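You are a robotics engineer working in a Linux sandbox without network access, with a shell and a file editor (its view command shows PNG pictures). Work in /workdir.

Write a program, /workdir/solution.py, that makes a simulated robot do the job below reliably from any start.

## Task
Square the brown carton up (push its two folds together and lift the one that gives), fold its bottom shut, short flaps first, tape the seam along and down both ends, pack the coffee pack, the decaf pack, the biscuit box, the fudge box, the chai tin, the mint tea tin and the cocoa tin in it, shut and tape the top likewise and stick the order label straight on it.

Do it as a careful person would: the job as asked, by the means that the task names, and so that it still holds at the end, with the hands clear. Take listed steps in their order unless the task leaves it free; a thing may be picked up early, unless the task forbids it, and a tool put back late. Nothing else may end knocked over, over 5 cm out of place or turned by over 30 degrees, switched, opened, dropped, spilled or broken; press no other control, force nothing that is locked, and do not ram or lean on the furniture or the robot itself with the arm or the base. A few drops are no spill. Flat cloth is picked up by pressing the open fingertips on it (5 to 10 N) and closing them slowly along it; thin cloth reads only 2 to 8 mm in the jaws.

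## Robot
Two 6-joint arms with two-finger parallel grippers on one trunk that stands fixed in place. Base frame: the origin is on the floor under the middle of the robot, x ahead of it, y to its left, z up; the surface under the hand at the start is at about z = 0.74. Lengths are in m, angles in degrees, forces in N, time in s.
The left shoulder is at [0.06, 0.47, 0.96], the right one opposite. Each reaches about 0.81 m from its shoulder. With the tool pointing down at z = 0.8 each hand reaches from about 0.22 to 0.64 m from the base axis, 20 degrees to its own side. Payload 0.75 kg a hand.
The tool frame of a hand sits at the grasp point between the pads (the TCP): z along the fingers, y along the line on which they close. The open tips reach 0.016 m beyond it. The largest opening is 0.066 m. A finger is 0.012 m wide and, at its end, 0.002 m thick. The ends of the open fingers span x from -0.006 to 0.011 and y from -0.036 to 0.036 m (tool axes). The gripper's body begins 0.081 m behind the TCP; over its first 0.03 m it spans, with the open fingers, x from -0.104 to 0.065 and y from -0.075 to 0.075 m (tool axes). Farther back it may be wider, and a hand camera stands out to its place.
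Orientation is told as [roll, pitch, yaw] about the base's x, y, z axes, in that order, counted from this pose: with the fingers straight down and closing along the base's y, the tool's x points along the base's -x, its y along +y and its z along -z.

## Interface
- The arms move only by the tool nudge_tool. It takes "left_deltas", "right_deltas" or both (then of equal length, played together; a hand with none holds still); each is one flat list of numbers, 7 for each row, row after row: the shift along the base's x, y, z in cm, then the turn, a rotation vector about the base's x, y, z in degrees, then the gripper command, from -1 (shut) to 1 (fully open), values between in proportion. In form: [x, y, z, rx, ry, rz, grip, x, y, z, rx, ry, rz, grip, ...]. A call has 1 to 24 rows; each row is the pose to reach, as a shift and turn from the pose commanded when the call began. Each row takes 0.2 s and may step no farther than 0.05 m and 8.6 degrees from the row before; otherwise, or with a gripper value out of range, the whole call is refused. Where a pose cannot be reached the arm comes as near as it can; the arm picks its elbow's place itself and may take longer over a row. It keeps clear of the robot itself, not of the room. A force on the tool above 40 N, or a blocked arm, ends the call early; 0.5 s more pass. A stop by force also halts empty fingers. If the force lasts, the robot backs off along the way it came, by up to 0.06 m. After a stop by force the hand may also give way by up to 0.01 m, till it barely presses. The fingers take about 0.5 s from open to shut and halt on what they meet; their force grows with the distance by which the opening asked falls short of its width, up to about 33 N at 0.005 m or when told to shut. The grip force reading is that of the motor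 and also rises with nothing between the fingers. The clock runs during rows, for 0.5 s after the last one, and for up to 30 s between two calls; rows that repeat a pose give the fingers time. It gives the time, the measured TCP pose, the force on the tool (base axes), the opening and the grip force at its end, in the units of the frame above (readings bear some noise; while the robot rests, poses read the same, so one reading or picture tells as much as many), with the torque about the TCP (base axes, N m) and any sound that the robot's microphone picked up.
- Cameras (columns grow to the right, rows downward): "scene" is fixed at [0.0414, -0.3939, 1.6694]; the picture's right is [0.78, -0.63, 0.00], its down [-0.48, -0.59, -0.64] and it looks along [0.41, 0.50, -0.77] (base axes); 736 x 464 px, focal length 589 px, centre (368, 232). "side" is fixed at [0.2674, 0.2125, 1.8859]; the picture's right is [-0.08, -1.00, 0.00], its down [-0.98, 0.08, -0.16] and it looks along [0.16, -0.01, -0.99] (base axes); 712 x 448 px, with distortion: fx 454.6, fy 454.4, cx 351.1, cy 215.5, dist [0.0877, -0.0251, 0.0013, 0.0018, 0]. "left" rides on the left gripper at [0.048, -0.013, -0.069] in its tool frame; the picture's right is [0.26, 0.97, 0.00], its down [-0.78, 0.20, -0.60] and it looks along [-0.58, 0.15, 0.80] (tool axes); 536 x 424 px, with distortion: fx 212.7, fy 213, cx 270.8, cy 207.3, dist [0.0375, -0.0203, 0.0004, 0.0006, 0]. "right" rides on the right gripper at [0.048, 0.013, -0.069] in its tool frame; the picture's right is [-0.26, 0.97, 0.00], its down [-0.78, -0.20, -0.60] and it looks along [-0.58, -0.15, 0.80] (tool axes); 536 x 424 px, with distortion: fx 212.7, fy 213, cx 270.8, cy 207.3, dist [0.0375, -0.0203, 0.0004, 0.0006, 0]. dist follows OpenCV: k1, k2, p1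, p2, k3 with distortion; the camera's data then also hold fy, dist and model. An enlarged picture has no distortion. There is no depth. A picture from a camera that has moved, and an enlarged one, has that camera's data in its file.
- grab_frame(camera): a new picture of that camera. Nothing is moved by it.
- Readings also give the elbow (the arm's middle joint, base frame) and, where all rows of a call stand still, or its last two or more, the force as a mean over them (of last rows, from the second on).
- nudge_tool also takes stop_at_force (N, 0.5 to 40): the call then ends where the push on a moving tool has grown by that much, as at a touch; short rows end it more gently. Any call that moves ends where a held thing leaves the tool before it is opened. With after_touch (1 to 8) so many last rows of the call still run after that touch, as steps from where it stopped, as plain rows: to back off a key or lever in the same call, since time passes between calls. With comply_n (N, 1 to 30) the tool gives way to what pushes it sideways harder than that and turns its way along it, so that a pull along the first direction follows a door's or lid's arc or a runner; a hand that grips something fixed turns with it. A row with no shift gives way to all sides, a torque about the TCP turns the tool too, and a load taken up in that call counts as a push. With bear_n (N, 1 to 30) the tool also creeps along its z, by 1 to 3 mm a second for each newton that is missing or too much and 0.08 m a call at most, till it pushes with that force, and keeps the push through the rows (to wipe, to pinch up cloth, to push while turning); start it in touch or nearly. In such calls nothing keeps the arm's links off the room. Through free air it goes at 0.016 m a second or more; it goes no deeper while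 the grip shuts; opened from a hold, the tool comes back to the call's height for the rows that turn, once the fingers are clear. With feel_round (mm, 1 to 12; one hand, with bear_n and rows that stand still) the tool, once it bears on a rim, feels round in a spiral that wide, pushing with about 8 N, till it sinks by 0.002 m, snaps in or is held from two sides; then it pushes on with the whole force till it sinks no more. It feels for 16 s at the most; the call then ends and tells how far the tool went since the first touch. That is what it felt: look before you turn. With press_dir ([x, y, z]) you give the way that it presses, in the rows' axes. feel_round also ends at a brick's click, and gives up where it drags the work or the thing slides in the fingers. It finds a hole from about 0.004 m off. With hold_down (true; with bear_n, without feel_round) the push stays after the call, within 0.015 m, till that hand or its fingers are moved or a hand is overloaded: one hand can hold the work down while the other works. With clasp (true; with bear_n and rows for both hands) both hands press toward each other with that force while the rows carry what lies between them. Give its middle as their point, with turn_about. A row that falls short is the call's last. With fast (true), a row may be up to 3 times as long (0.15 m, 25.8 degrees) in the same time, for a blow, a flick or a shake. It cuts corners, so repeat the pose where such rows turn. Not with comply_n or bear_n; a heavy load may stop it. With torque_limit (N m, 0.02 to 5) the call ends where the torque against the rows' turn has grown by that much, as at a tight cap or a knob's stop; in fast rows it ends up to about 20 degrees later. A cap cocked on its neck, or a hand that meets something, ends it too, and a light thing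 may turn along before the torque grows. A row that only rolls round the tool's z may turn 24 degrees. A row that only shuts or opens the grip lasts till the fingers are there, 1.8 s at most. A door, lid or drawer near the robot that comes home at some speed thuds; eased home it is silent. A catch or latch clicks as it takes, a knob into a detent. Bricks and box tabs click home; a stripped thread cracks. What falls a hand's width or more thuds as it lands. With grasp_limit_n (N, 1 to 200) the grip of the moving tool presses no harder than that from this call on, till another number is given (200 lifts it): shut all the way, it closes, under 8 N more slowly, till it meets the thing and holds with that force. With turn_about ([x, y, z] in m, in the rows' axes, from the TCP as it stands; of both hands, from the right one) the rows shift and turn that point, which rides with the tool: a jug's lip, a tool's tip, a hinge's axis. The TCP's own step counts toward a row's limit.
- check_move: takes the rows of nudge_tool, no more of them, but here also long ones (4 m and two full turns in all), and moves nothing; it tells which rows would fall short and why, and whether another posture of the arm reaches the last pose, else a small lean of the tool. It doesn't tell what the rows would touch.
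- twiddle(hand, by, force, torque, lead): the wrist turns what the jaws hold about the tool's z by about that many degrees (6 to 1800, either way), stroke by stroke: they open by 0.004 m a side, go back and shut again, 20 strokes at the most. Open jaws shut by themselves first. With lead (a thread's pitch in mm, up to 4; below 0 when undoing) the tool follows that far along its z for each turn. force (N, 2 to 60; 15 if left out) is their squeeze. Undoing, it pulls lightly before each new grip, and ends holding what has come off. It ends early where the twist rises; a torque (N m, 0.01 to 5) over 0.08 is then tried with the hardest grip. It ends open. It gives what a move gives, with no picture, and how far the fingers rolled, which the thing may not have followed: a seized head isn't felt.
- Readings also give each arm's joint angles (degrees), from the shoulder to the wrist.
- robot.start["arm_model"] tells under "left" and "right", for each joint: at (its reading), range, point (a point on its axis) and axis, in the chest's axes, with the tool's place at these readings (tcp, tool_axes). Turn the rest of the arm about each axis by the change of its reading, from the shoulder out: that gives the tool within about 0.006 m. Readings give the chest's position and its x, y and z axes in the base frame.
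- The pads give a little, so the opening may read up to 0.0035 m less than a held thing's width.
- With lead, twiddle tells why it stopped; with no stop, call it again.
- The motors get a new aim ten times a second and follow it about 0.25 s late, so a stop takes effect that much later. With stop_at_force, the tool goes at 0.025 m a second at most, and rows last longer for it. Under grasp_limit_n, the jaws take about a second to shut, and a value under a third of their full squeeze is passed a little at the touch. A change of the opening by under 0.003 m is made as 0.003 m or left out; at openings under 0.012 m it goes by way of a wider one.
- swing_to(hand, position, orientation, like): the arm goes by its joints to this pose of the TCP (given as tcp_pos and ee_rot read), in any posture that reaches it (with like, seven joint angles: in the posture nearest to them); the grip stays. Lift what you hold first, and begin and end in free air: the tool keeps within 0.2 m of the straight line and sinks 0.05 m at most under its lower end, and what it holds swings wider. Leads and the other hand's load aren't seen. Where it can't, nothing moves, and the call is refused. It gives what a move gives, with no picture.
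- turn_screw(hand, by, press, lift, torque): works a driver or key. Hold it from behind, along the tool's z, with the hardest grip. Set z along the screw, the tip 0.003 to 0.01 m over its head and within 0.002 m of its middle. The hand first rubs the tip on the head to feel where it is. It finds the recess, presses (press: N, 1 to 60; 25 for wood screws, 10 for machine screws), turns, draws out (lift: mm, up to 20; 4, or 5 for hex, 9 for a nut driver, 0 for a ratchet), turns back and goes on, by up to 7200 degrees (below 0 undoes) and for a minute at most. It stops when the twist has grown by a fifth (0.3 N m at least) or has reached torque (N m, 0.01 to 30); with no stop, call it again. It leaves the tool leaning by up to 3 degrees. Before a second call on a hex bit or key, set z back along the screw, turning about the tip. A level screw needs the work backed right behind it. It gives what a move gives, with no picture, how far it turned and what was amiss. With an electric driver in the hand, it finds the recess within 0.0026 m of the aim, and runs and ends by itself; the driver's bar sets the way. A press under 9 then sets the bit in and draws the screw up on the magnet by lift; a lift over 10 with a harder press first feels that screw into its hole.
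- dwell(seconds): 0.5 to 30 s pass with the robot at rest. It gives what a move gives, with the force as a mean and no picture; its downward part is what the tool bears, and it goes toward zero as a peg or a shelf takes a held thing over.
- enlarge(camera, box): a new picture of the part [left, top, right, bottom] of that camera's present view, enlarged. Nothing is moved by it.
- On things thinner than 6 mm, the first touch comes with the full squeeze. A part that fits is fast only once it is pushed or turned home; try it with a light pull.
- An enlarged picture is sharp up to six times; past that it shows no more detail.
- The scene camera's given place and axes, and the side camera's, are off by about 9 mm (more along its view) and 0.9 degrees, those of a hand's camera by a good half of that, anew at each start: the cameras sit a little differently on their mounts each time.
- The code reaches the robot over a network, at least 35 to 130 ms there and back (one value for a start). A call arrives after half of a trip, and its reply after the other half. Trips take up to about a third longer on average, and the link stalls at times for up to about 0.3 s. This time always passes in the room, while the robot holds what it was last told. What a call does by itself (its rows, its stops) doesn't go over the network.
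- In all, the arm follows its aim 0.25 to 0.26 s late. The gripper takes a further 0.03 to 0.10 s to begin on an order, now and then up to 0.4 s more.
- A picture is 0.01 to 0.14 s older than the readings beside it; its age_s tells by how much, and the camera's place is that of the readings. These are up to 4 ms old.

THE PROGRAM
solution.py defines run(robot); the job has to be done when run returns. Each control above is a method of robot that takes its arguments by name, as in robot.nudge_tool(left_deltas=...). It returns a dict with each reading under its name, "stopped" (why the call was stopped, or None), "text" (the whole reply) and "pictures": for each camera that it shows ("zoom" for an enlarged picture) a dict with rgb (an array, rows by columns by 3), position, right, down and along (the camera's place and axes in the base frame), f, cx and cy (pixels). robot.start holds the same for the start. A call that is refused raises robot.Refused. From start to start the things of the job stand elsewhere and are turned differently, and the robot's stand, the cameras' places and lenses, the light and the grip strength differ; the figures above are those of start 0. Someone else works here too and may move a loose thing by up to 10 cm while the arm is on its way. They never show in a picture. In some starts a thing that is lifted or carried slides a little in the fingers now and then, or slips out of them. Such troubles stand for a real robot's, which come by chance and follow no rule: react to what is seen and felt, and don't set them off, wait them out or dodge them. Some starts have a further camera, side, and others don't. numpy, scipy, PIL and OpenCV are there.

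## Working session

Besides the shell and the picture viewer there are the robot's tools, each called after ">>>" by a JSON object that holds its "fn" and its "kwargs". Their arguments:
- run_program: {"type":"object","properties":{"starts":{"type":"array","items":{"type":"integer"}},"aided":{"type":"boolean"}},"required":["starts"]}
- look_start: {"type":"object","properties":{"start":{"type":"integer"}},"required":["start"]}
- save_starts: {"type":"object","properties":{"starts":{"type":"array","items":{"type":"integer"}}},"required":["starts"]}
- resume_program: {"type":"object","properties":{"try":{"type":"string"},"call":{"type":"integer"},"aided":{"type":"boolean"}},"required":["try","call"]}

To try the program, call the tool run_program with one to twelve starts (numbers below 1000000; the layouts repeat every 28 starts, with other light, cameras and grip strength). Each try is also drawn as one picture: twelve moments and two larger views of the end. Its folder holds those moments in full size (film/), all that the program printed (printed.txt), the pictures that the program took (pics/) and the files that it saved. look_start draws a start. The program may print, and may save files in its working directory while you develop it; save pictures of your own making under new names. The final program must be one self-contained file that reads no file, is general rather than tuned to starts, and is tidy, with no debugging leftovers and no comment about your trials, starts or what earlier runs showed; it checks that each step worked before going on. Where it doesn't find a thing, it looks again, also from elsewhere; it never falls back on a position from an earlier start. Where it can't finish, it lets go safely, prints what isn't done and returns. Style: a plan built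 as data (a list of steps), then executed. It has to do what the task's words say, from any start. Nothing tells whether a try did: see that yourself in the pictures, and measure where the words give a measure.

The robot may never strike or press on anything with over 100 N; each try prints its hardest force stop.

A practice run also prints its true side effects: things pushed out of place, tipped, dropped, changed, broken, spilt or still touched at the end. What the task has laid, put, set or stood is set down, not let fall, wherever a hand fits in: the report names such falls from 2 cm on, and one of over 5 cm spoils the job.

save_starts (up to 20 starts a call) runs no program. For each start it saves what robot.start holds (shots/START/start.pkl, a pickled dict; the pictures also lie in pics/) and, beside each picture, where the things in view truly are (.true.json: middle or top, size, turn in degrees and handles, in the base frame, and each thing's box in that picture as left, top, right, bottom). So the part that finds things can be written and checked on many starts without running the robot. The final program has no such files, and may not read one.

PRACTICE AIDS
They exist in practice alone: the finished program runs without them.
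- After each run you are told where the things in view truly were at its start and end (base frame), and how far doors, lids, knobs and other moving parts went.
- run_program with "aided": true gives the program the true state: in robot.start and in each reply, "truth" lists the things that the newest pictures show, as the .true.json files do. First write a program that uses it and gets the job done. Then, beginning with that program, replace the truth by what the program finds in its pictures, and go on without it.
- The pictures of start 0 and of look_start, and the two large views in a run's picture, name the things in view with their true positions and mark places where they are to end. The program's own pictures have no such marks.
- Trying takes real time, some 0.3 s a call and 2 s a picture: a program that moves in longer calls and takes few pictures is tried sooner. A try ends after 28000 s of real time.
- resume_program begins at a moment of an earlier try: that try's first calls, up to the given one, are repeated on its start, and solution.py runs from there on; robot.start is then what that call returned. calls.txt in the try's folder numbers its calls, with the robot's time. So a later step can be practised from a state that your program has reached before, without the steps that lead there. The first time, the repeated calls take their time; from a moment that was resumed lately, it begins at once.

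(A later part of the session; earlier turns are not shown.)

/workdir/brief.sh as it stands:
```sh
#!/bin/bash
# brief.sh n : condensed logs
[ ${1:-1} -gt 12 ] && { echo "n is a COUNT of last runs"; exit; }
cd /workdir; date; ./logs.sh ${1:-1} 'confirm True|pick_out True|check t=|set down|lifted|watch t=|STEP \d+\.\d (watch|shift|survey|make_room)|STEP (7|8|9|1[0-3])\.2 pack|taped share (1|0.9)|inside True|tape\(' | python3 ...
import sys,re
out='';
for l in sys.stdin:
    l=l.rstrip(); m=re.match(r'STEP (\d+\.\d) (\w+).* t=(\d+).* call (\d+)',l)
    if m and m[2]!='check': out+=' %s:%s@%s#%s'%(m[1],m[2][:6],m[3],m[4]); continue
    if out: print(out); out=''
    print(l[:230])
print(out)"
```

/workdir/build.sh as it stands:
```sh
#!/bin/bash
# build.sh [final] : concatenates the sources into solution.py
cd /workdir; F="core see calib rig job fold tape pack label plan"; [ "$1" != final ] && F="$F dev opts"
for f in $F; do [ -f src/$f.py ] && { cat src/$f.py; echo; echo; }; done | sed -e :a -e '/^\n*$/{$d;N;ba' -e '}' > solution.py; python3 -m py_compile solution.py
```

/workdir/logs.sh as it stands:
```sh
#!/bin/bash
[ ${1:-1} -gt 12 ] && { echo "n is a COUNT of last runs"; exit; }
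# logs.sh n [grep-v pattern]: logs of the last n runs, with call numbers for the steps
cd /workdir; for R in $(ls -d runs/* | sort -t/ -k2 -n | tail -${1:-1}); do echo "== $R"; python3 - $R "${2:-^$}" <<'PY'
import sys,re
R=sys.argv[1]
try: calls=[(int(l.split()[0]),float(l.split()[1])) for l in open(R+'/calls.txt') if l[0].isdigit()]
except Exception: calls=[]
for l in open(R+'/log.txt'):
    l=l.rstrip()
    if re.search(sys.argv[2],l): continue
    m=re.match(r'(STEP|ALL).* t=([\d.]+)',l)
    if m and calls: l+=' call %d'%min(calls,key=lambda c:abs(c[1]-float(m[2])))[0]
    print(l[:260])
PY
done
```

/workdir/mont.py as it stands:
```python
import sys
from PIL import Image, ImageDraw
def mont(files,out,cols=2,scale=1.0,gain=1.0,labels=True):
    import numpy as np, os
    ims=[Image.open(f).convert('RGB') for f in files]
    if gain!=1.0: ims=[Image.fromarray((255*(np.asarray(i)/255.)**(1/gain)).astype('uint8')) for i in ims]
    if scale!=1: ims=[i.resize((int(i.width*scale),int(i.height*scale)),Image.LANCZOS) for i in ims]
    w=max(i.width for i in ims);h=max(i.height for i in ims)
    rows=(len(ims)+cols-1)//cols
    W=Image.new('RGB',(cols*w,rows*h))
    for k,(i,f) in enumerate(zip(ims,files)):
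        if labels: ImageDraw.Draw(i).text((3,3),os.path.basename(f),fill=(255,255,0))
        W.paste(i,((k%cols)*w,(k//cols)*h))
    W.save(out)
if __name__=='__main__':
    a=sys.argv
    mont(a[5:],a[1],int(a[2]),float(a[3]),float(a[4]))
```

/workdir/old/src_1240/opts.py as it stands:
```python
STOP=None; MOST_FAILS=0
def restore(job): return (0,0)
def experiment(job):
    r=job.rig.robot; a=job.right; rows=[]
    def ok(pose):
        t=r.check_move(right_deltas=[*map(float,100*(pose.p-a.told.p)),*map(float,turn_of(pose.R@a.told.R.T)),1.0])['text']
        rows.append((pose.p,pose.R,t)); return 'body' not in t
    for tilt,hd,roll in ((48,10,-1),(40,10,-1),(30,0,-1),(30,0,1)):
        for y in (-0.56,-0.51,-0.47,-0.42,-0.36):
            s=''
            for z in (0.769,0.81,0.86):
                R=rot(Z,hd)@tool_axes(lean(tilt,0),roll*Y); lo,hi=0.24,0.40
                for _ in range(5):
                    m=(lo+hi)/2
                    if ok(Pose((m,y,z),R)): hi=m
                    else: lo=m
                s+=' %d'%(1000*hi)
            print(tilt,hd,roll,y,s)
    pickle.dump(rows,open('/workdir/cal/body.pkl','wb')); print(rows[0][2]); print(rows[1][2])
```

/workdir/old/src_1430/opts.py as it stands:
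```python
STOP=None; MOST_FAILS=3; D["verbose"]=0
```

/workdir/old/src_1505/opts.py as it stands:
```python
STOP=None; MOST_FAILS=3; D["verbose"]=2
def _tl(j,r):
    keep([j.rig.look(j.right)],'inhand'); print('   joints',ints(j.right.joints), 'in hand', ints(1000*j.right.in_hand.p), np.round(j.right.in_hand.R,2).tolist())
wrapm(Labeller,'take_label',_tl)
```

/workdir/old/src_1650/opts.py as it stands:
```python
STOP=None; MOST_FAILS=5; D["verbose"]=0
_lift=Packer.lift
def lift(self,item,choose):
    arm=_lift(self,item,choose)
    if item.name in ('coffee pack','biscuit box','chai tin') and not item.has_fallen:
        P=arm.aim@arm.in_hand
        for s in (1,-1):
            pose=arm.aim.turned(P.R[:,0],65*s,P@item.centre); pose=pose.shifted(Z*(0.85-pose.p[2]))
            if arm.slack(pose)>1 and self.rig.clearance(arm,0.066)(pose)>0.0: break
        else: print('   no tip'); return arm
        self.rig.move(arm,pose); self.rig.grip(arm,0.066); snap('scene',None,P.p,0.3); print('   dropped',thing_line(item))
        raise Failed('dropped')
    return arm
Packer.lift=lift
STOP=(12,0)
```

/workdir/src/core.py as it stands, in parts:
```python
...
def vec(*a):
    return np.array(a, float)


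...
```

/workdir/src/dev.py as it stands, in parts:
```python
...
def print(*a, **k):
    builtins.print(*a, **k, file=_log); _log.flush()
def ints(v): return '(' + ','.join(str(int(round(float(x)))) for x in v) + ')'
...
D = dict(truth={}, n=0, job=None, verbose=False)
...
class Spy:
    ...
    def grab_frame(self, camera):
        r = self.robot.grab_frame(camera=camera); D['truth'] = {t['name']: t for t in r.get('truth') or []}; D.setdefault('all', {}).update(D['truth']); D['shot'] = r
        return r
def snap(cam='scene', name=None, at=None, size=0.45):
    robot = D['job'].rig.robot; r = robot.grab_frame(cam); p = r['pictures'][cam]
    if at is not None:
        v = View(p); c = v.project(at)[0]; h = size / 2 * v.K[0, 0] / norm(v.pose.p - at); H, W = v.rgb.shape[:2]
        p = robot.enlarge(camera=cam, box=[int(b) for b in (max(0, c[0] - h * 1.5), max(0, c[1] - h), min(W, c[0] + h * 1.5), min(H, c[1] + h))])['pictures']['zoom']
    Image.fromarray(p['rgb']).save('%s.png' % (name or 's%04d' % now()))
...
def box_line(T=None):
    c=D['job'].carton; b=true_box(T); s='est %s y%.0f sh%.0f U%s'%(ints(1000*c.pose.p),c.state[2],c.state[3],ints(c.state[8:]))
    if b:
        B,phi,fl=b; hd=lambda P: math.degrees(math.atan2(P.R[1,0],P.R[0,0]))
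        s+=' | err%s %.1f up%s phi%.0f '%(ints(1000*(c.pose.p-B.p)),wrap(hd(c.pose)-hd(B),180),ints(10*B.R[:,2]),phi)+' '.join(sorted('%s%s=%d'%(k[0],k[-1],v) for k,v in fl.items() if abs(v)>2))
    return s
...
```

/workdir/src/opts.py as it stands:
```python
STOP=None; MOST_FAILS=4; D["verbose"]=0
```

```bash
cd /workdir; ./brief.sh 6 | grep -v '^ [0-9]' | cut -c1-200; grep -h "check t=" runs/184_start18/log.txt | cut -c1-90
```

```text
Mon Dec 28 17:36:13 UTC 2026
== runs/184_start18
   pick_out False q0.97 coff none
  >> t=296.4 heard: snap
     t=296.4 roller (-129,-1,-32) tilt 0.2 skew -1.6 pitch 48 F(-4,0,0) load 4.0 o21.9 left (-5,-4,4)
   taped share 0.04
  >> t=899.6 heard: snap
     t=899.6 roller (-128,1,-31) tilt -0.4 skew -1.1 pitch 53 F(-5,2,3) load 5.0 o22.1 left (0,-1,4)
   has label True q0.00
   labelled True label at(7,-36,1) yaw 0.7 tilt 0 est (394,-54,793) y-21 sh89 U(84,85,84,84) | err(-4,-3,1) -0.8 up(0,0,10) phi89 bT=90 fT=90 lT=90 rT=90
ALL DONE t=1003 real 1127 call 646
== runs/184_start42
   FAILED t=66.7 | l p(404,207,839) e(1,1,-2) r0.3 F(0,1,-4) o7.6 | r p(402,-219,851) e(2,1,-2) r0.2 F(0,0,-4) o66.0
    est (400,-20,747) y-0 sh2 U(0,0,0,0) | err(5,63,-1) -10.1 up(10,2,0) phi2
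square the carton up: the fold doesn't give
   recovered t=78
STEP 2.1 check false t=78.4 call 50
  >> t=85.2 stopped in row 4 (right hand): the force on the tool passed its limit at 40 N (the readings are from after the stop); the commanded pose is now the measured one
   FAILED t=85.2 | l p(356,141,793) e(0,0,0) r0.0 F(0,-1,-4) o7.1 | r p(431,-277,813) e(0,0,0) r0.0 F(0,1,3) o65.6
    est (396,-84,746) y10 sh2 U(0,0,0,0) | err(1,-1,-1) 0.1 up(10,2,0) phi2
square the carton up: stopped in row 4 (right hand): the force on the tool passed its limit at 40 N (the readings are from after the stop); the commanded pose is now the measured one
   recovered t=97
STEP 2.1 check false t=96.9 call 69
  >> t=112.8 stopped in row 3 (left hand): the force on the tool passed its limit at 42 N (the readings are from after the stop); the commanded pose is now the measured one
  >> t=113.9 stopped in row 3 (left hand): the force on the tool passed its limit at 47 N (the readings are from after the stop); the commanded pose is now the measured one
  >> t=115.9 stopped in row 2 (left hand): the force on the tool passed its limit at 40 N (the readings are from after the stop); the commanded pose is now the measured one
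  >> t=117.3 stopped in row 4 (left hand): the force on the tool passed its limit at 43 N (the readings are from after the stop); the commanded pose is now the measured one
  >> t=118.5 stopped in row 4 (left hand): the force on the tool passed its limit at 43 N (the readings are from after the stop); the commanded pose is now the measured one
   FAILED t=118.5 | l p(359,136,758) e(0,0,0) r0.0 F(-4,4,9) o8.5 | r p(424,-251,773) e(0,0,0) r0.0 F(0,0,0) o66.0
    est (396,-84,746) y10 sh2 U(0,0,0,0) | err(-1,-7,-1) 0.9 up(10,2,0) phi2
square the carton up: stopped in row 4 (left hand): the force on the tool passed its limit at 43 N (the readings are from after the stop); the commanded pose is now the measured one
   recovered t=131
STEP 2.1 check false t=131.4 call 100
  >> t=350.1 heard: snap
     t=350.1 roller (-127,0,-32) tilt -0.1 skew -2.1 pitch 48 F(-3,1,0) load 4.0 o21.8 left (-2,-3,5)
   taped share 0.00
  >> t=922.6 heard: snap
     t=922.6 roller (-130,0,-32) tilt -0.1 skew -1.2 pitch 48 F(-5,2,2) load 4.0 o21.8 left (-4,-4,5)
   has label True q0.00
   labelled True label at(-2,-47,1) yaw 0.1 tilt 0 est (389,-52,793) y-21 sh87 U(87,88,86,87) | err(1,-1,1) -0.6 up(0,0,10) phi88 bT=90 fT=90 lT=90 rT=90
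ALL DONE t=1005 real 1086 call 699
== runs/184_start43
   spare place decaf pack (490,400,0)
   spare place chai tin (390,200,0)
  >> t=322.5 heard: snap
     t=322.5 roller (-128,-1,-32) tilt -0.3 skew -1.7 pitch 48 F(-2,1,-1) load 4.0 o21.7 left (-4,-4,4)
   taped share 0.04
   turn fudge box (650,-139,7)
   turned t=573 (598,-223,5)
  >> t=944.0 heard: snap
     t=944.0 roller (-131,0,-31) tilt -0.2 skew -0.9 pitch 48 F(-5,3,2) load 4.0 o21.7 left (-4,-3,4)
   has label True q0.00
   labelled True label at(-10,-44,1) yaw 0.3 tilt 0 est (394,-56,793) y-21 sh88 U(86,87,84,84) | err(4,-1,1) -0.4 up(0,0,10) phi88 bT=90 fT=90 lT=90 rT=90
ALL DONE t=1033 real 1159 call 679
== runs/184_start44
  >> t=261.7 heard: snap
     t=261.7 roller (-126,1,-32) tilt -0.3 skew -1.8 pitch 48 F(-2,0,-1) load 4.0 o22.0 left (-4,-3,4)
   taped share 0.00
   turn fudge box (629,264,68)
   turned t=506 (582,281,69)
  >> t=782.0 stopped in row 12 (left hand): the force on the tool passed its limit at 40 N (the readings are from after the stop); the commanded pose is now the measured one
  >> t=862.1 heard: snap
     t=862.1 roller (-127,0,-32) tilt 0.5 skew -1.4 pitch 47 F(-3,2,1) load 4.0 o22.0 left (-4,-3,4)
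   has label True q0.00
   labelled True label at(-5,-48,1) yaw 0.2 tilt 0 est (407,-58,793) y-19 sh87 U(87,88,87,87) | err(1,2,1) -0.6 up(0,0,10) phi88 bT=90 fT=90 lT=90 rT=90
ALL DONE t=944 real 1075 call 652
== runs/184_start45
  >> t=261.9 heard: snap
     t=261.9 roller (-123,2,-30) tilt -0.6 skew -1.8 pitch 53 F(-4,2,2) load 5.0 o23.0 left (-5,-3,5)
   taped share 0.04
  >> t=778.6 stopped in row 12 (left hand): the force on the tool passed its limit at 40 N (the readings are from after the stop); the commanded pose is now the measured one
  >> t=859.3 heard: snap, rip
     t=859.3 roller (-122,-3,-38) tilt -0.2 skew -1.5 pitch 35 F(-5,3,1) load 4.9 o22.7 left (-5,-4,5) rip
  >> t=862.7 heard: snap
     t=862.7 roller (-124,-1,-32) tilt 0.3 skew -1.7 pitch 52 F(-5,3,3) load 5.0 o22.7 left (-5,-4,5)
   has label True q0.00
   labelled True label at(-8,-47,1) yaw 0.2 tilt 0 est (405,-54,793) y-20 sh87 U(87,89,87,87) | err(5,1,1) -0.7 up(0,0,10) phi88 bT=90 fT=90 lT=90 rT=90
ALL DONE t=944 real 1065 call 628
== runs/184_start46
  >> t=222.9 stopped in row 5 (right hand): the held thing left the tool; the commanded pose is now the measured one
   FAILED t=222.9 | l p(344,-15,944) e(0,0,0) r0.0 F(0,0,4) o66.0 | r p(421,-488,877) e(0,0,0) r0.0 F(1,-1,0) o0.0
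    est (397,-48,877) y-18 sh92 U(86,87,88,90) | err(-5,-4,1) -0.8 up(0,0,-10) phi88 bB=90 fB=90 lB=93 rB=93
shut and tape the bottom: stopped in row 5 (right hand): the held thing left the tool; the commanded pose is now the measured one
   recovered t=238
STEP 5.5 check false t=242.9 call 138
  >> t=345.1 heard: snap
     t=345.1 roller (-127,-1,-33) tilt 0.3 skew -1.6 pitch 48 F(-3,1,-1) load 4.0 o22.1 left (-2,-1,5)
   taped share 0.00
  >> t=953.2 heard: snap
     t=953.2 roller (-130,-1,-32) tilt 0.1 skew -1.4 pitch 48 F(-6,3,2) load 4.0 o21.9 left (0,1,5)
   has label True q0.00
   labelled True label at(5,-38,1) yaw 2.0 tilt 0 est (392,-53,793) y-21 sh87 U(86,87,85,86) | err(-6,-3,1) -0.9 up(0,0,10) phi88 bT=90 fT=90 lT=90 rT=90
ALL DONE t=1060 real 1180 call 680

   check t=246 q0.78 gun (-10,-1,0) [0.1 0.3 1.8] err (-7,-7,0) yaw 0.7 tilt 0.2
   check t=258 q0.90 gun (-9,0,2) [0.3 0.3 1.8] err (-3,-10,0) yaw 1.3 tilt 0.3
   check t=266 q0.88 gun (-7,0,2) [0.7 1.  1.6] err (-2,-9,0) yaw -0.3 tilt 0.1
   check t=288 q0.70 gun (-6,-1,1) [0.4 0.6 1.7] err (-2,-5,1) yaw -0.4 tilt 0.6
   check t=319 q0.79 gun (-7,0,1) [-0.2  2.1  0.4] err (-6,-7,0) yaw 0.7 tilt 0.1
   check t=842 q0.80 gun (-11,-1,0) [0.3 0.5 1.5] err (-6,-7,0) yaw 0.4 tilt 0.2
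   check t=854 q0.88 gun (-5,0,2) [ 0.2 -1.3  0.9] err (-2,-9,0) yaw 2.3 tilt 0.3
   check t=856 q0.89 gun (-5,0,2) [ 0.3 -1.5  1. ] err (-2,-9,1) yaw 0.9 tilt 0.8
   check t=857 q0.88 gun (-5,0,2) [ 0.2 -1.4  1. ] err (-2,-9,0) yaw 0.8 tilt 0.0
   check t=858 q0.89 gun (-5,0,2) [ 0.2 -1.4  1.1] err (-3,-9,0) yaw 0.9 tilt 0.1
   check t=866 q0.80 gun (-3,0,2) [0.8 0.3 1.7] err (-1,-9,0) yaw -0.5 tilt 0.4
   check t=889 q0.72 gun (-2,-1,1) [ 0.7 -0.5  1.7] err (-2,-5,2) yaw -0.0 tilt 0.9
   check t=920 q0.81 gun (-2,-1,1) [-0.5  3.9  0.9] err (-7,-8,0) yaw 0.6 tilt 0.4
```

```bash
cd /workdir; sed -n 1,42p runs/184_start42/log.txt | cut -c1-200; ls runs/184_start42 | head -40 | tr '\n' ' '; awk '$2>28 && $2<135 {printf "%s@%s%s ",$1,$2,substr($4,1,1)}' runs/184_start42/calls.txt
```

```text
STEP 0.0 survey  t=0.0
   pick_out True q0.98 orde(1,-2,90)
   pick_out True q0.85 coff(1,1,-1)
    tape(2,-1,1) orde(1,-2,90) coff(1,1,-1) deca(2,1,0) bisc(0,3,0) fudg(2,2,0) chai(1,1,-1) mint(2,3,1) coco(0,1,0) est (400,-20,747) y-0 sh2 U(0,0,0,0) | err(0,0,0) -0.1 up(10,0,0) phi2 
STEP 1.0 make_room  t=29.2
STEP 2.0 square  t=29.2
   FAILED t=66.7 | l p(404,207,839) e(1,1,-2) r0.3 F(0,1,-4) o7.6 | r p(402,-219,851) e(2,1,-2) r0.2 F(0,0,-4) o66.0
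    est (400,-20,747) y-0 sh2 U(0,0,0,0) | err(5,63,-1) -10.1 up(10,2,0) phi2 
square the carton up: the fold doesn't give
   watch t=78 m0.97 q0.99 n4 est (396,-84,746) y10 sh2 U(0,0,0,0) | err(1,-1,-1) 0.0 up(10,2,0) phi2 
   recovered t=78
STEP 2.1 check false t=78.4
STEP 2.0 square  t=78.4
  >> t=85.2 stopped in row 4 (right hand): the force on the tool passed its limit at 40 N (the readings are from after the stop); the commanded pose is now the measured one
   FAILED t=85.2 | l p(356,141,793) e(0,0,0) r0.0 F(0,-1,-4) o7.1 | r p(431,-277,813) e(0,0,0) r0.0 F(0,1,3) o65.6
    est (396,-84,746) y10 sh2 U(0,0,0,0) | err(1,-1,-1) 0.1 up(10,2,0) phi2 
square the carton up: stopped in row 4 (right hand): the force on the tool passed its limit at 40 N (the readings are from after the stop); the commanded pose is now the measured one
   watch t=97 m0.97 q0.99 n4 est (396,-84,746) y10 sh2 U(0,0,0,0) | err(1,-1,-1) -0.0 up(10,2,0) phi2 
   recovered t=97
STEP 2.1 check false t=96.9
STEP 2.0 square  t=96.9
  >> t=112.8 stopped in row 3 (left hand): the force on the tool passed its limit at 42 N (the readings are from after the stop); the commanded pose is now the measured one
  >> t=113.9 stopped in row 3 (left hand): the force on the tool passed its limit at 47 N (the readings are from after the stop); the commanded pose is now the measured one
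  >> t=115.9 stopped in row 2 (left hand): the force on the tool passed its limit at 40 N (the readings are from after the stop); the commanded pose is now the measured one
  >> t=117.3 stopped in row 4 (left hand): the force on the tool passed its limit at 43 N (the readings are from after the stop); the commanded pose is now the measured one
  >> t=118.5 stopped in row 4 (left hand): the force on the tool passed its limit at 43 N (the readings are from after the stop); the commanded pose is now the measured one
   FAILED t=118.5 | l p(359,136,758) e(0,0,0) r0.0 F(-4,4,9) o8.5 | r p(424,-251,773) e(0,0,0) r0.0 F(0,0,0) o66.0
    est (396,-84,746) y10 sh2 U(0,0,0,0) | err(-1,-7,-1) 0.9 up(10,2,0) phi2 
square the carton up: stopped in row 4 (left hand): the force on the tool passed its limit at 43 N (the readings are from after the stop); the commanded pose is now the measured one
   watch t=131 m0.97 q0.99 n4 est (398,-78,746) y9 sh2 U(0,0,0,0) | err(1,-2,-1) -0.1 up(10,2,0) phi2 
   recovered t=131
STEP 2.1 check false t=131.4
STEP 2.0 square  t=131.4
   watch t=181 m0.98 q0.84 n4 est (388,-23,829) y9 sh92 U(0,0,0,0) | err(1,-1,0) -0.1 up(10,2,0) phi92 
STEP 3.0 stand_up  t=181.3
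   watch t=211 m0.97 q0.94 n4 est (389,-42,877) y89 sh91 U(-1,0,-2,0) | err(2,0,1) -0.1 up(0,0,-10) phi89 
STEP 4.0 shift 90 t=210.8
STEP 4.1 fold_short 150 t=210.8
   watch t=240 m0.96 q0.93 n4 est (389,-43,877) y89 sh92 U(96,0,95,0) | err(2,-1,1) 0.1 up(0,0,-10) phi89 lB=94 rB=93
STEP 5.0 shift -18 t=240.3
   watch t=262 m0.97 q0.94 n4 est (389,-55,877) y-18 sh93 U(98,-1,94,0) | err(1,-2,1) 0.1 up(0,0,-10) phi88 lB=93 rB=92
STEP 5.1 fold_long  t=262.2
calls.txt end.png film film.png log.txt pics printed.txt s0066.png s0085.png s0118.png solution.py v0049_confirm.pkl v0066_fail.pkl v0078_watch.pkl v0082_confirm.pkl v0085_fail.pkl v0096_watch.pkl v0102_confirm.pkl v0118_fail.pkl v0131_watch.pkl v0137_confirm.pkl v0181_watch.pkl v0190_confirm.pkl v0210_watch.pkl v0216_confirm.pkl v0240_watch.pkl v0245_confirm.pkl v0262_watch.pkl v0266_confirm.pkl v0285_watch.pkl v0291_confirm.pkl v0291_pick.pkl v0294_confirm.pkl v0295_confirm.pkl v0300_gun.pkl v0308_gun.pkl v0311_gun.pkl v0312_gun.pkl v0313_gun.pkl v0320_gun.pkl 22@29.2n 23@29.3g 24@29.3g 25@48.6n 26@49.3n 27@49.4g 28@49.4g 29@50.9n 30@52.2n 31@53.2n 32@54.3n 33@55.0n 34@55.8n 35@56.5n 36@57.6n 37@58.8n 38@62.1n 39@65.1n 40@66.7n 41@66.7g 42@66.7e 43@68.5n 44@69.9n 45@71.3n 46@72.6n 47@76.1n 48@76.1g 49@76.2g 50@78.4n 51@78.4g 52@78.5g 53@80.9n 54@81.7n 55@82.4n 56@82.5g 57@82.5g 58@83.9n 59@85.2n 60@85.3g 61@85.3e 62@86.8n 63@88.2n 64@89.6n 65@90.9n 66@94.5n 67@94.6g 68@94.6g 69@96.9n 70@96.9g 71@97.0g 72@101.8n 73@102.8n 74@102.8g 75@102.9g 76@104.3n 77@105.6n 78@106.4n 79@107.3n 80@108.3n 81@109.1n 82@109.9n 83@110.6n 84@111.6n 85@112.8n 86@113.9n 87@115.1n 88@115.9n 89@117.3n 90@118.5n 91@118.6g 92@118.6e 93@120.2n 94@121.5n 95@122.9n 96@125.4n 97@129.1n 98@129.1g 99@129.2g 100@131.4n 101@131.4g 102@131.5g 
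```

```bash
cd /workdir; R=runs/184_start42; python3 mont.py v/a.png 3 0.6 1.3 $R/s0066.png $R/s0085.png $R/s0118.png $(ls $R/pics/*.png | sed -n 21,29p)
```

```text
(no output)
```

View /workdir/v/a.png

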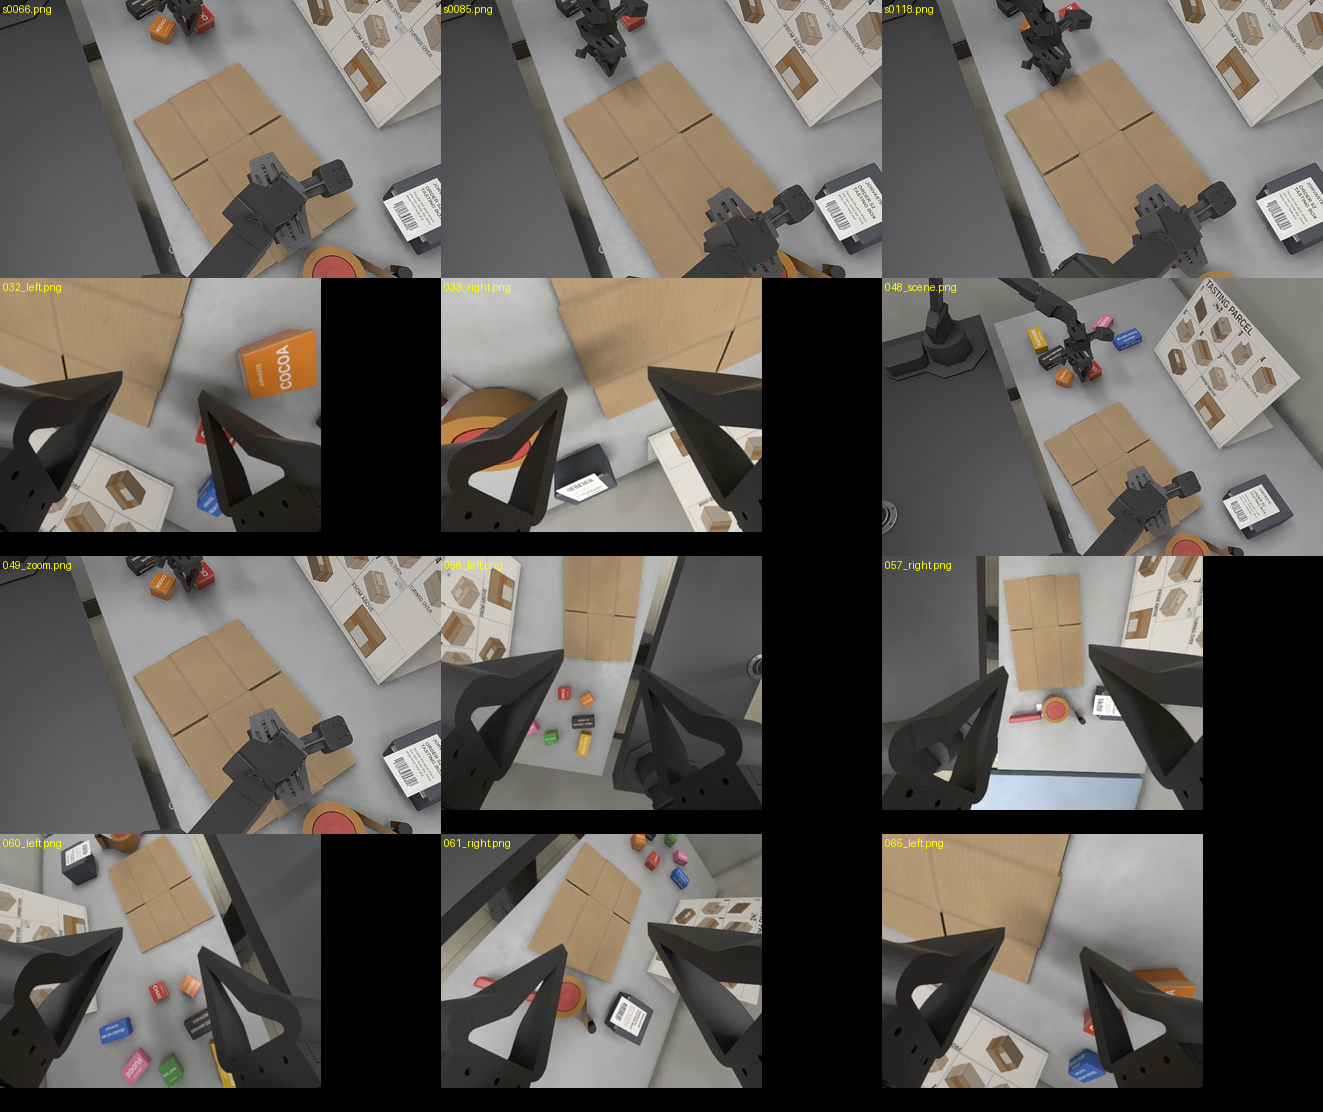

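```bash
cd /workdir; echo 'STOP=(3,0); MOST_FAILS=0; D["verbose"]=0; D["trace"]=2; D["tips"]=(2,0)' > src/opts.py; ./build.sh
```

```text
(no output)
```

>>> {"fn": "resume_program", "kwargs": {"try": "184_start42", "call": 24, "aided": true}}

```text
start 42: the program ran to its end; ended at 93 s after 91 calls; force stops 0; side effects: none; picture: runs/185_start42/film.png
truly, at the start (base frame, m): brown carton middle [0.4, 0.065, 0.742], turned -90.0 degrees; coffee pack middle [0.358, 0.385, 0.757], turned -163.0 degrees; brown carton inside top [0.355, 0.065, 0.828], turned -90.0 degrees; decaf pack middle [0.623, 0.361, 0.757], turned -174.0 degrees; biscuit box middle [0.333, 0.485, 0.755], turned -90.0 degrees; fudge box middle [0.575, 0.464, 0.754], turned 37.0 degrees; chai tin middle [0.458, 0.279, 0.758], turned 102.0 degrees; mint tea tin middle [0.474, 0.482, 0.758], turned 23.0 degrees; cocoa tin middle [0.364, 0.285, 0.758], turned -137.0 degrees; order label middle [0.645, -0.32, 0.815], turned -90.0 degrees; brown carton front bottom flap middle [0.306, 0.065, 0.742], turned to 0.0 degrees (shut 90.0, open 0.0); brown carton left bottom flap middle [0.31, 0.1, 0.749], turned to 0.0 degrees (shut 90.0, open 0.0); brown carton back bottom flap middle [0.306, -0.105, 0.752], turned to 0.0 degrees (shut 90.0, open 0.0); brown carton left wall middle [0.4, 0.1, 0.749], turned to 2.0 degrees (shut 90.0, open 0.0); brown carton right bottom flap middle [0.31, -0.14, 0.745], turned to -0.0 degrees (shut 90.0, open 0.0); brown carton back wall middle [0.4, -0.105, 0.752], turned to 178.0 degrees (shut 90.0, open 0.0)
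truly, at the end (base frame, m): brown carton middle [0.404, 0.031, 0.742], turned -91.0 degrees; coffee pack middle [0.358, 0.385, 0.757], turned -163.0 degrees; brown carton inside top [0.359, 0.031, 0.828], turned -91.0 degrees; decaf pack middle [0.623, 0.361, 0.757], turned -174.0 degrees; biscuit box middle [0.333, 0.485, 0.755], turned -90.0 degrees; fudge box middle [0.575, 0.464, 0.754], turned 37.0 degrees; chai tin middle [0.458, 0.279, 0.758], turned 102.0 degrees; mint tea tin middle [0.474, 0.482, 0.758], turned 23.0 degrees; cocoa tin middle [0.364, 0.285, 0.758], turned -137.0 degrees; order label middle [0.645, -0.32, 0.815], turned -90.0 degrees; brown carton right bottom flap middle [0.312, -0.085, 0.828], turned to -0.0 degrees (shut 90.0, open 0.0); brown carton right wall middle [0.402, -0.086, 0.829], turned to 93.3 degrees (shut 90.0, open 0.0); brown carton back bottom flap middle [0.31, 0.042, 0.915], turned to 0.0 degrees (shut 90.0, open 0.0); brown carton back wall middle [0.404, 0.041, 0.915], turned to 86.7 degrees (shut 90.0, open 0.0); brown carton left wall middle [0.406, 0.157, 0.828], turned to 93.3 degrees (shut 90.0, open 0.0); brown carton right top flap middle [0.492, -0.088, 0.828], turned to -0.0 degrees (shut 90.0, open 0.0)
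truly, parts that move: brown carton front bottom flap turns from 90 (shut) to 0 (open) degrees: 0 at the start, 0 to 0 on the way, 0 at the end; brown carton left bottom flap turns from 90 (shut) to 0 (open) degrees: 0 at the start, 0 to 0 on the way, -0 at the end; brown carton back bottom flap turns from 90 (shut) to 0 (open) degrees: 0 at the start, 0 to 0 on the way, 0 at the end; brown carton left wall turns from 90 (shut) to 0 (open) degrees: 2 at the start, 2 to 135 on the way, 93.3 at the end; brown carton right bottom flap turns from 90 (shut) to 0 (open) degrees: -0 at the start, -0 to -0 on the way, -0 at the end; brown carton back wall turns from 90 (shut) to 0 (open) degrees: 178 at the start, 45 to 178 on the way, 86.7 at the end; brown carton back top flap turns from 90 (shut) to 0 (open) degrees: 0 at the start, 0 to 0 on the way, 0 at the end; brown carton front top flap turns from 90 (shut) to 0 (open) degrees: 0 at the start, 0 to 0 on the way, 0 at the end
```

```bash
cd /workdir; cut -c1-170 runs/185_*/log.txt | head -60
```

```text
resume (np.float64(0.0), (2, 0))
STEP 2.0 square  t=29.3
     t=31.4 l(399,172,829) F(-2,0,1) r(399,-247,825) F(6,3,0) 450.3
     t=32.2 l(400,170,829) F(-6,2,4) r(399,-249,821) F(-4,-4,0) 450.0
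   t=33.9 l tip(399,200,820) e(-2,-1,-1) F(-3,2,5) box(400,-20,747) x(0,100,0) phi2 
   t=34.9 l tip(399,200,820) e(-1,-1,-1) F(-3,1,5) box(400,-20,747) x(0,100,0) phi2 
     t=34.9 l(399,200,820) F(-3,1,5) r(400,-249,820) F(-3,-3,0) 448.6
     t=36.3 l(398,202,746) F(1,-2,-4) r(398,-248,752) F(3,3,-7) 449.8
     t=37.1 l(398,201,746) F(1,-2,-4) r(399,-248,749) F(-1,-1,-3) 449.3
   t=38.0 l tip(397,202,742) e(-3,1,2) F(-7,5,10) r tip(400,-215,750) e(1,0,4) F(-7,-6,11) box(400,-20,747) x(0,100,0) phi2 
     t=38.0 l(397,202,742) F(-7,5,10) r(400,-247,741) F(-7,-6,11) 449.0
     t=39.2 l(397,202,742) F(-8,6,13) r(399,-249,747) F(-2,-1,1) 450.2
     t=40.0 l(397,202,743) F(-8,6,13) r(402,-241,752) F(-2,-2,4) 442.9
     t=41.0 l(397,201,743) F(-8,6,13) r(401,-236,751) F(-6,-3,0) 437.8
     t=41.7 l(397,201,743) F(-7,5,12) r(400,-229,751) F(-3,-3,-1) 430.6
   t=42.7 l tip(397,201,743) e(-3,8,0) F(-16,15,17) r tip(402,-191,759) e(2,-2,0) F(-3,-3,0) box(400,-19,747) x(0,100,0) phi2 
     t=42.7 l(397,201,743) F(-16,15,17) r(402,-223,751) F(-3,-3,0) 424.4
   t=43.7 l tip(397,201,743) e(-3,8,0) F(-17,21,18) r tip(395,-183,760) e(-4,7,0) F(-4,-6,-2) box(401,-11,747) x(3,100,0) phi2 
   t=44.5 l tip(397,201,743) e(-3,8,0) F(-17,21,19) r tip(396,-182,760) e(-4,7,0) F(-4,-6,-1) box(401,-11,747) x(3,100,0) phi2 
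     t=44.5 l(397,201,743) F(-17,21,19) r(396,-214,751) F(-4,-6,-1) 415.3
   t=45.5 l tip(397,201,743) e(-3,8,0) F(-14,23,19) r tip(396,-182,761) e(-4,8,-1) F(-1,-9,5) box(402,-10,748) x(3,100,0) phi2 
   t=46.5 l tip(400,198,743) e(0,4,0) F(-10,22,8) r tip(398,-184,763) e(-2,6,-2) F(-1,-16,2) box(404,-12,748) x(4,100,0) phi3 
   t=47.5 l tip(402,197,743) e(2,3,0) F(-8,23,6) r tip(396,-185,765) e(-4,5,-3) F(-1,-20,3) box(404,-13,749) x(4,100,0) phi4 
   t=48.5 l tip(402,196,743) e(2,3,0) F(-8,23,5) r tip(397,-183,780) e(-3,4,-3) F(-2,-20,4) box(405,-13,757) x(4,100,0) phi9 
   t=49.5 l tip(402,196,743) e(2,3,0) F(-6,21,9) r tip(397,-180,800) e(-2,3,-3) F(-4,-19,8) box(405,-11,766) x(4,100,0) phi16 
   t=50.5 l tip(402,197,743) e(2,4,0) F(-8,19,6) r tip(399,-174,821) e(-1,2,-2) F(-5,-16,8) box(406,-8,776) x(4,100,0) phi23 
   t=51.5 l tip(402,197,743) e(2,4,0) F(-4,16,4) r tip(401,-166,841) e(1,3,0) F(-3,-14,8) box(406,-4,786) x(4,100,0) phi30 
     t=51.5 l(402,197,743) F(-4,16,4) r(401,-196,829) F(-3,-14,8) 402.5
   t=52.6 l tip(403,197,743) e(2,4,0) F(2,9,5) r tip(402,-155,865) e(2,3,1) F(-2,-10,7) box(407,5,799) x(3,100,0) phi40 
   t=53.7 l tip(403,197,743) e(2,4,0) F(2,7,4) r tip(403,-140,886) e(2,3,2) F(-1,-8,6) box(407,16,810) x(4,100,1) phi51 
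   t=54.7 l tip(403,197,743) e(2,4,1) F(1,7,4) r tip(402,-126,898) e(2,2,1) F(-5,-10,10) box(407,26,818) x(4,100,1) phi60 
   t=55.7 l tip(399,193,745) e(-1,2,-4) F(5,3,-2) r tip(402,-109,908) e(2,4,3) F(-2,-5,6) box(406,35,825) x(3,100,2) phi70 
   t=56.7 l tip(400,189,758) e(0,2,-3) F(5,4,-3) r tip(404,-91,915) e(4,3,4) F(-2,-4,6) box(406,42,835) x(3,100,8) phi81 
   t=57.7 l tip(400,187,769) e(0,0,-3) F(6,2,-3) r tip(404,-72,919) e(4,3,3) F(0,-3,4) box(407,51,843) x(3,99,13) phi91 
   t=58.7 l tip(398,185,781) e(-2,-5,-2) F(5,-1,-4) r tip(405,-54,920) e(4,3,2) F(-1,-2,6) box(406,60,850) x(2,98,18) phi100 
   t=59.7 l tip(401,194,794) e(0,-1,0) F(2,1,3) r tip(404,-34,919) e(3,2,1) F(2,0,3) box(405,70,829) x(3,100,1) phi98 
   t=60.7 l tip(401,201,805) e(1,-1,0) F(1,1,2) r tip(404,-14,916) e(4,3,-1) F(2,3,4) box(406,80,830) x(3,100,4) phi106 
     t=60.7 l(401,201,805) F(1,1,2) r(404,-14,916) F(2,3,4) 256.5
   t=61.7 l tip(404,252,823) e(3,-1,2) F(3,1,-4) box(405,81,826) x(2,100,0) phi104 
   t=62.7 l tip(404,310,851) e(3,-3,1) F(-1,1,-3) box(405,81,826) x(3,100,0) phi104 
   t=63.5 l tip(404,339,867) e(3,-4,1) F(-1,2,-4) box(405,81,826) x(3,100,0) phi104 
     t=63.5 l(404,339,867) F(-1,2,-4) r(404,-13,916) F(4,4,3) 377.8
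   t=64.5 r tip(404,5,910) e(4,3,-1) F(4,3,5) box(405,90,823) x(3,100,0) phi111 
   t=65.5 r tip(395,25,892) e(-5,4,-11) F(-1,1,0) box(397,91,813) x(4,100,0) phi125 
   t=66.5 r tip(396,41,880) e(-5,2,-15) F(-2,0,-1) box(397,99,807) x(4,100,0) phi131 
   t=67.5 r tip(400,61,872) e(0,2,-7) F(-2,-2,4) box(401,114,804) x(4,100,0) phi135 
   t=68.3 r tip(404,72,872) e(3,2,0) F(-1,-4,10) box(405,126,804) x(5,100,0) phi135 
     t=68.3 l(404,339,868) F(-1,1,-3) r(404,72,872) F(-1,-4,10) 292.8
   t=77.9 r tip(397,53,872) e(-3,2,-14) F(2,3,5) box(402,106,804) x(4,100,0) phi135 
   t=78.9 r tip(397,26,885) e(-3,1,-16) F(1,1,5) box(403,87,810) x(3,100,0) phi129 
   t=79.9 r tip(399,0,900) e(-1,3,-12) F(3,2,4) box(404,73,818) x(2,100,0) phi119 
   t=80.9 r tip(400,-27,911) e(0,5,-5) F(3,2,6) box(404,59,824) x(1,100,0) phi109 
   t=81.9 r tip(402,-55,918) e(1,6,2) F(2,2,4) box(404,45,827) x(2,100,0) phi100 
     t=81.9 l(405,339,870) F(0,1,-1) r(402,-55,918) F(2,2,4) 420.8
     t=82.9 l(405,339,870) F(0,1,-1) r(396,-96,959) F(3,2,-1) 466.4
     t=89.5 l(351,183,1164) F(-3,2,2) r(334,-67,1161) F(-5,-5,-7) 221.5
     t=92.8 l(344,279,1093) F(7,-1,3) r(315,-158,1089) F(4,3,3) 437.9
   watch t=93 m0.98 q0.87 n4 est (405,35,829) y-1 sh93 U(0,0,0,0) | err(1,0,0) 0.2 up(10,0,0) phi93 
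STEP 3.0 stop t=92.8
```

```bash
cd /workdir; cat > src/opts.py <<'E'
STOP=(3,0); MOST_FAILS=0; D["verbose"]=0
def experiment(job):
    job.rig.robot.grab_frame('scene'); print(box_line())
    for a in job.arms: print(a.name,ints(1000*(a.pose@vec(0.0025,-0.033*(a.opening>0.03),0.016))),ints(a.force),a.opening)
    snap('scene','r',job.right.pose.p,0.15); snap('scene','l',job.left.pose.p,0.15); snap('right','rr'); snap('left','ll')
E
./build.sh
```

```text
(no output)
```

>>> {"fn": "resume_program", "kwargs": {"try": "184_start42", "call": 37, "aided": true}}

```text
start 42: the program ran to its end; ended at 60 s after 7 calls; force stops 0; side effects: tp carton back is still touched; tp carton left is still touched; picture: runs/186_start42/film.png
truly, at the start (base frame, m): brown carton middle [0.4, 0.065, 0.742], turned -90.0 degrees; coffee pack middle [0.358, 0.385, 0.757], turned -163.0 degrees; brown carton inside top [0.355, 0.065, 0.828], turned -90.0 degrees; decaf pack middle [0.623, 0.361, 0.757], turned -174.0 degrees; biscuit box middle [0.333, 0.485, 0.755], turned -90.0 degrees; fudge box middle [0.575, 0.464, 0.754], turned 37.0 degrees; chai tin middle [0.458, 0.279, 0.758], turned 102.0 degrees; mint tea tin middle [0.474, 0.482, 0.758], turned 23.0 degrees; cocoa tin middle [0.364, 0.285, 0.758], turned -137.0 degrees; order label middle [0.645, -0.32, 0.815], turned -90.0 degrees; brown carton front bottom flap middle [0.306, 0.065, 0.742], turned to 0.0 degrees (shut 90.0, open 0.0); brown carton left bottom flap middle [0.31, 0.1, 0.749], turned to 0.0 degrees (shut 90.0, open 0.0); brown carton back bottom flap middle [0.306, -0.105, 0.752], turned to 0.0 degrees (shut 90.0, open 0.0); brown carton left wall middle [0.4, 0.1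, 0.749], turned to 2.0 degrees (shut 90.0, open 0.0); brown carton right bottom flap middle [0.31, -0.14, 0.745], turned to -0.0 degrees (shut 90.0, open 0.0); brown carton back wall middle [0.4, -0.105, 0.752], turned to 178.0 degrees (shut 90.0, open 0.0)
truly, at the end (base frame, m): brown carton middle [0.401, 0.075, 0.742], turned -91.0 degrees; coffee pack middle [0.358, 0.385, 0.757], turned -163.0 degrees; brown carton inside top [0.357, 0.075, 0.828], turned -91.0 degrees; decaf pack middle [0.623, 0.361, 0.757], turned -174.0 degrees; biscuit box middle [0.333, 0.485, 0.755], turned -90.0 degrees; fudge box middle [0.575, 0.464, 0.754], turned 37.0 degrees; chai tin middle [0.458, 0.279, 0.758], turned 102.0 degrees; mint tea tin middle [0.474, 0.482, 0.758], turned 23.0 degrees; cocoa tin middle [0.364, 0.285, 0.758], turned -137.0 degrees; order label middle [0.645, -0.32, 0.815], turned -90.0 degrees; brown carton back wall middle [0.399, -0.095, 0.752], turned to 178.0 degrees (shut 90.0, open 0.0); brown carton left wall middle [0.402, 0.11, 0.749], turned to 2.0 degrees (shut 90.0, open 0.0); brown carton right top flap middle [0.488, -0.131, 0.745], turned to -0.0 degrees (shut 90.0, open 0.0); brown carton left bottom flap middle [0.312, 0.111, 0.749], turned to 0.0 degrees (shut 90.0, open 0.0); brown carton back bottom flap middle [0.305, -0.094, 0.752], turned to 0.0 degrees (shut 90.0, open 0.0); brown carton left top flap middle [0.492, 0.109, 0.749], turned to 0.0 degrees (shut 90.0, open 0.0)
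truly, parts that move: brown carton front bottom flap turns from 90 (shut) to 0 (open) degrees: 0 at the start, 0 to 0 on the way, 0 at the end; brown carton left bottom flap turns from 90 (shut) to 0 (open) degrees: 0 at the start, 0 to 0 on the way, 0 at the end; brown carton back bottom flap turns from 90 (shut) to 0 (open) degrees: 0 at the start, 0 to 0 on the way, 0 at the end; brown carton left wall turns from 90 (shut) to 0 (open) degrees: 2 at the start, 2 to 2 on the way, 2 at the end; brown carton right bottom flap turns from 90 (shut) to 0 (open) degrees: -0 at the start, -0 to -0 on the way, -0 at the end; brown carton back wall turns from 90 (shut) to 0 (open) degrees: 178 at the start, 178 to 178 on the way, 178 at the end; brown carton right wall turns from 90 (shut) to 0 (open) degrees: 2 at the start, 2 to 2 on the way, 2 at the end; brown carton right top flap turns from 90 (shut) to 0 (open) degrees: -0 at the start, -0 to -0 on the way, -0 at the end
```

```bash
cd /workdir; R=$(ls -d runs/186_*); cut -c1-170 $R/log.txt | head -60; python3 mont.py v/a.png 2 0.8 1.3 $R/r.png $R/l.png $R/rr.png $R/ll.png
```

```text
resume (np.float64(295.39), (2, 0))
est (435,-116,746) y-1 sh2 U(0,0,0,0) | err(35,-106,-1) -0.4 up(10,0,0) phi2 
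left (395,204,743) (-12,17,18) 0.0086
right (392,-215,751) (-4,-4,3) 0.066
```

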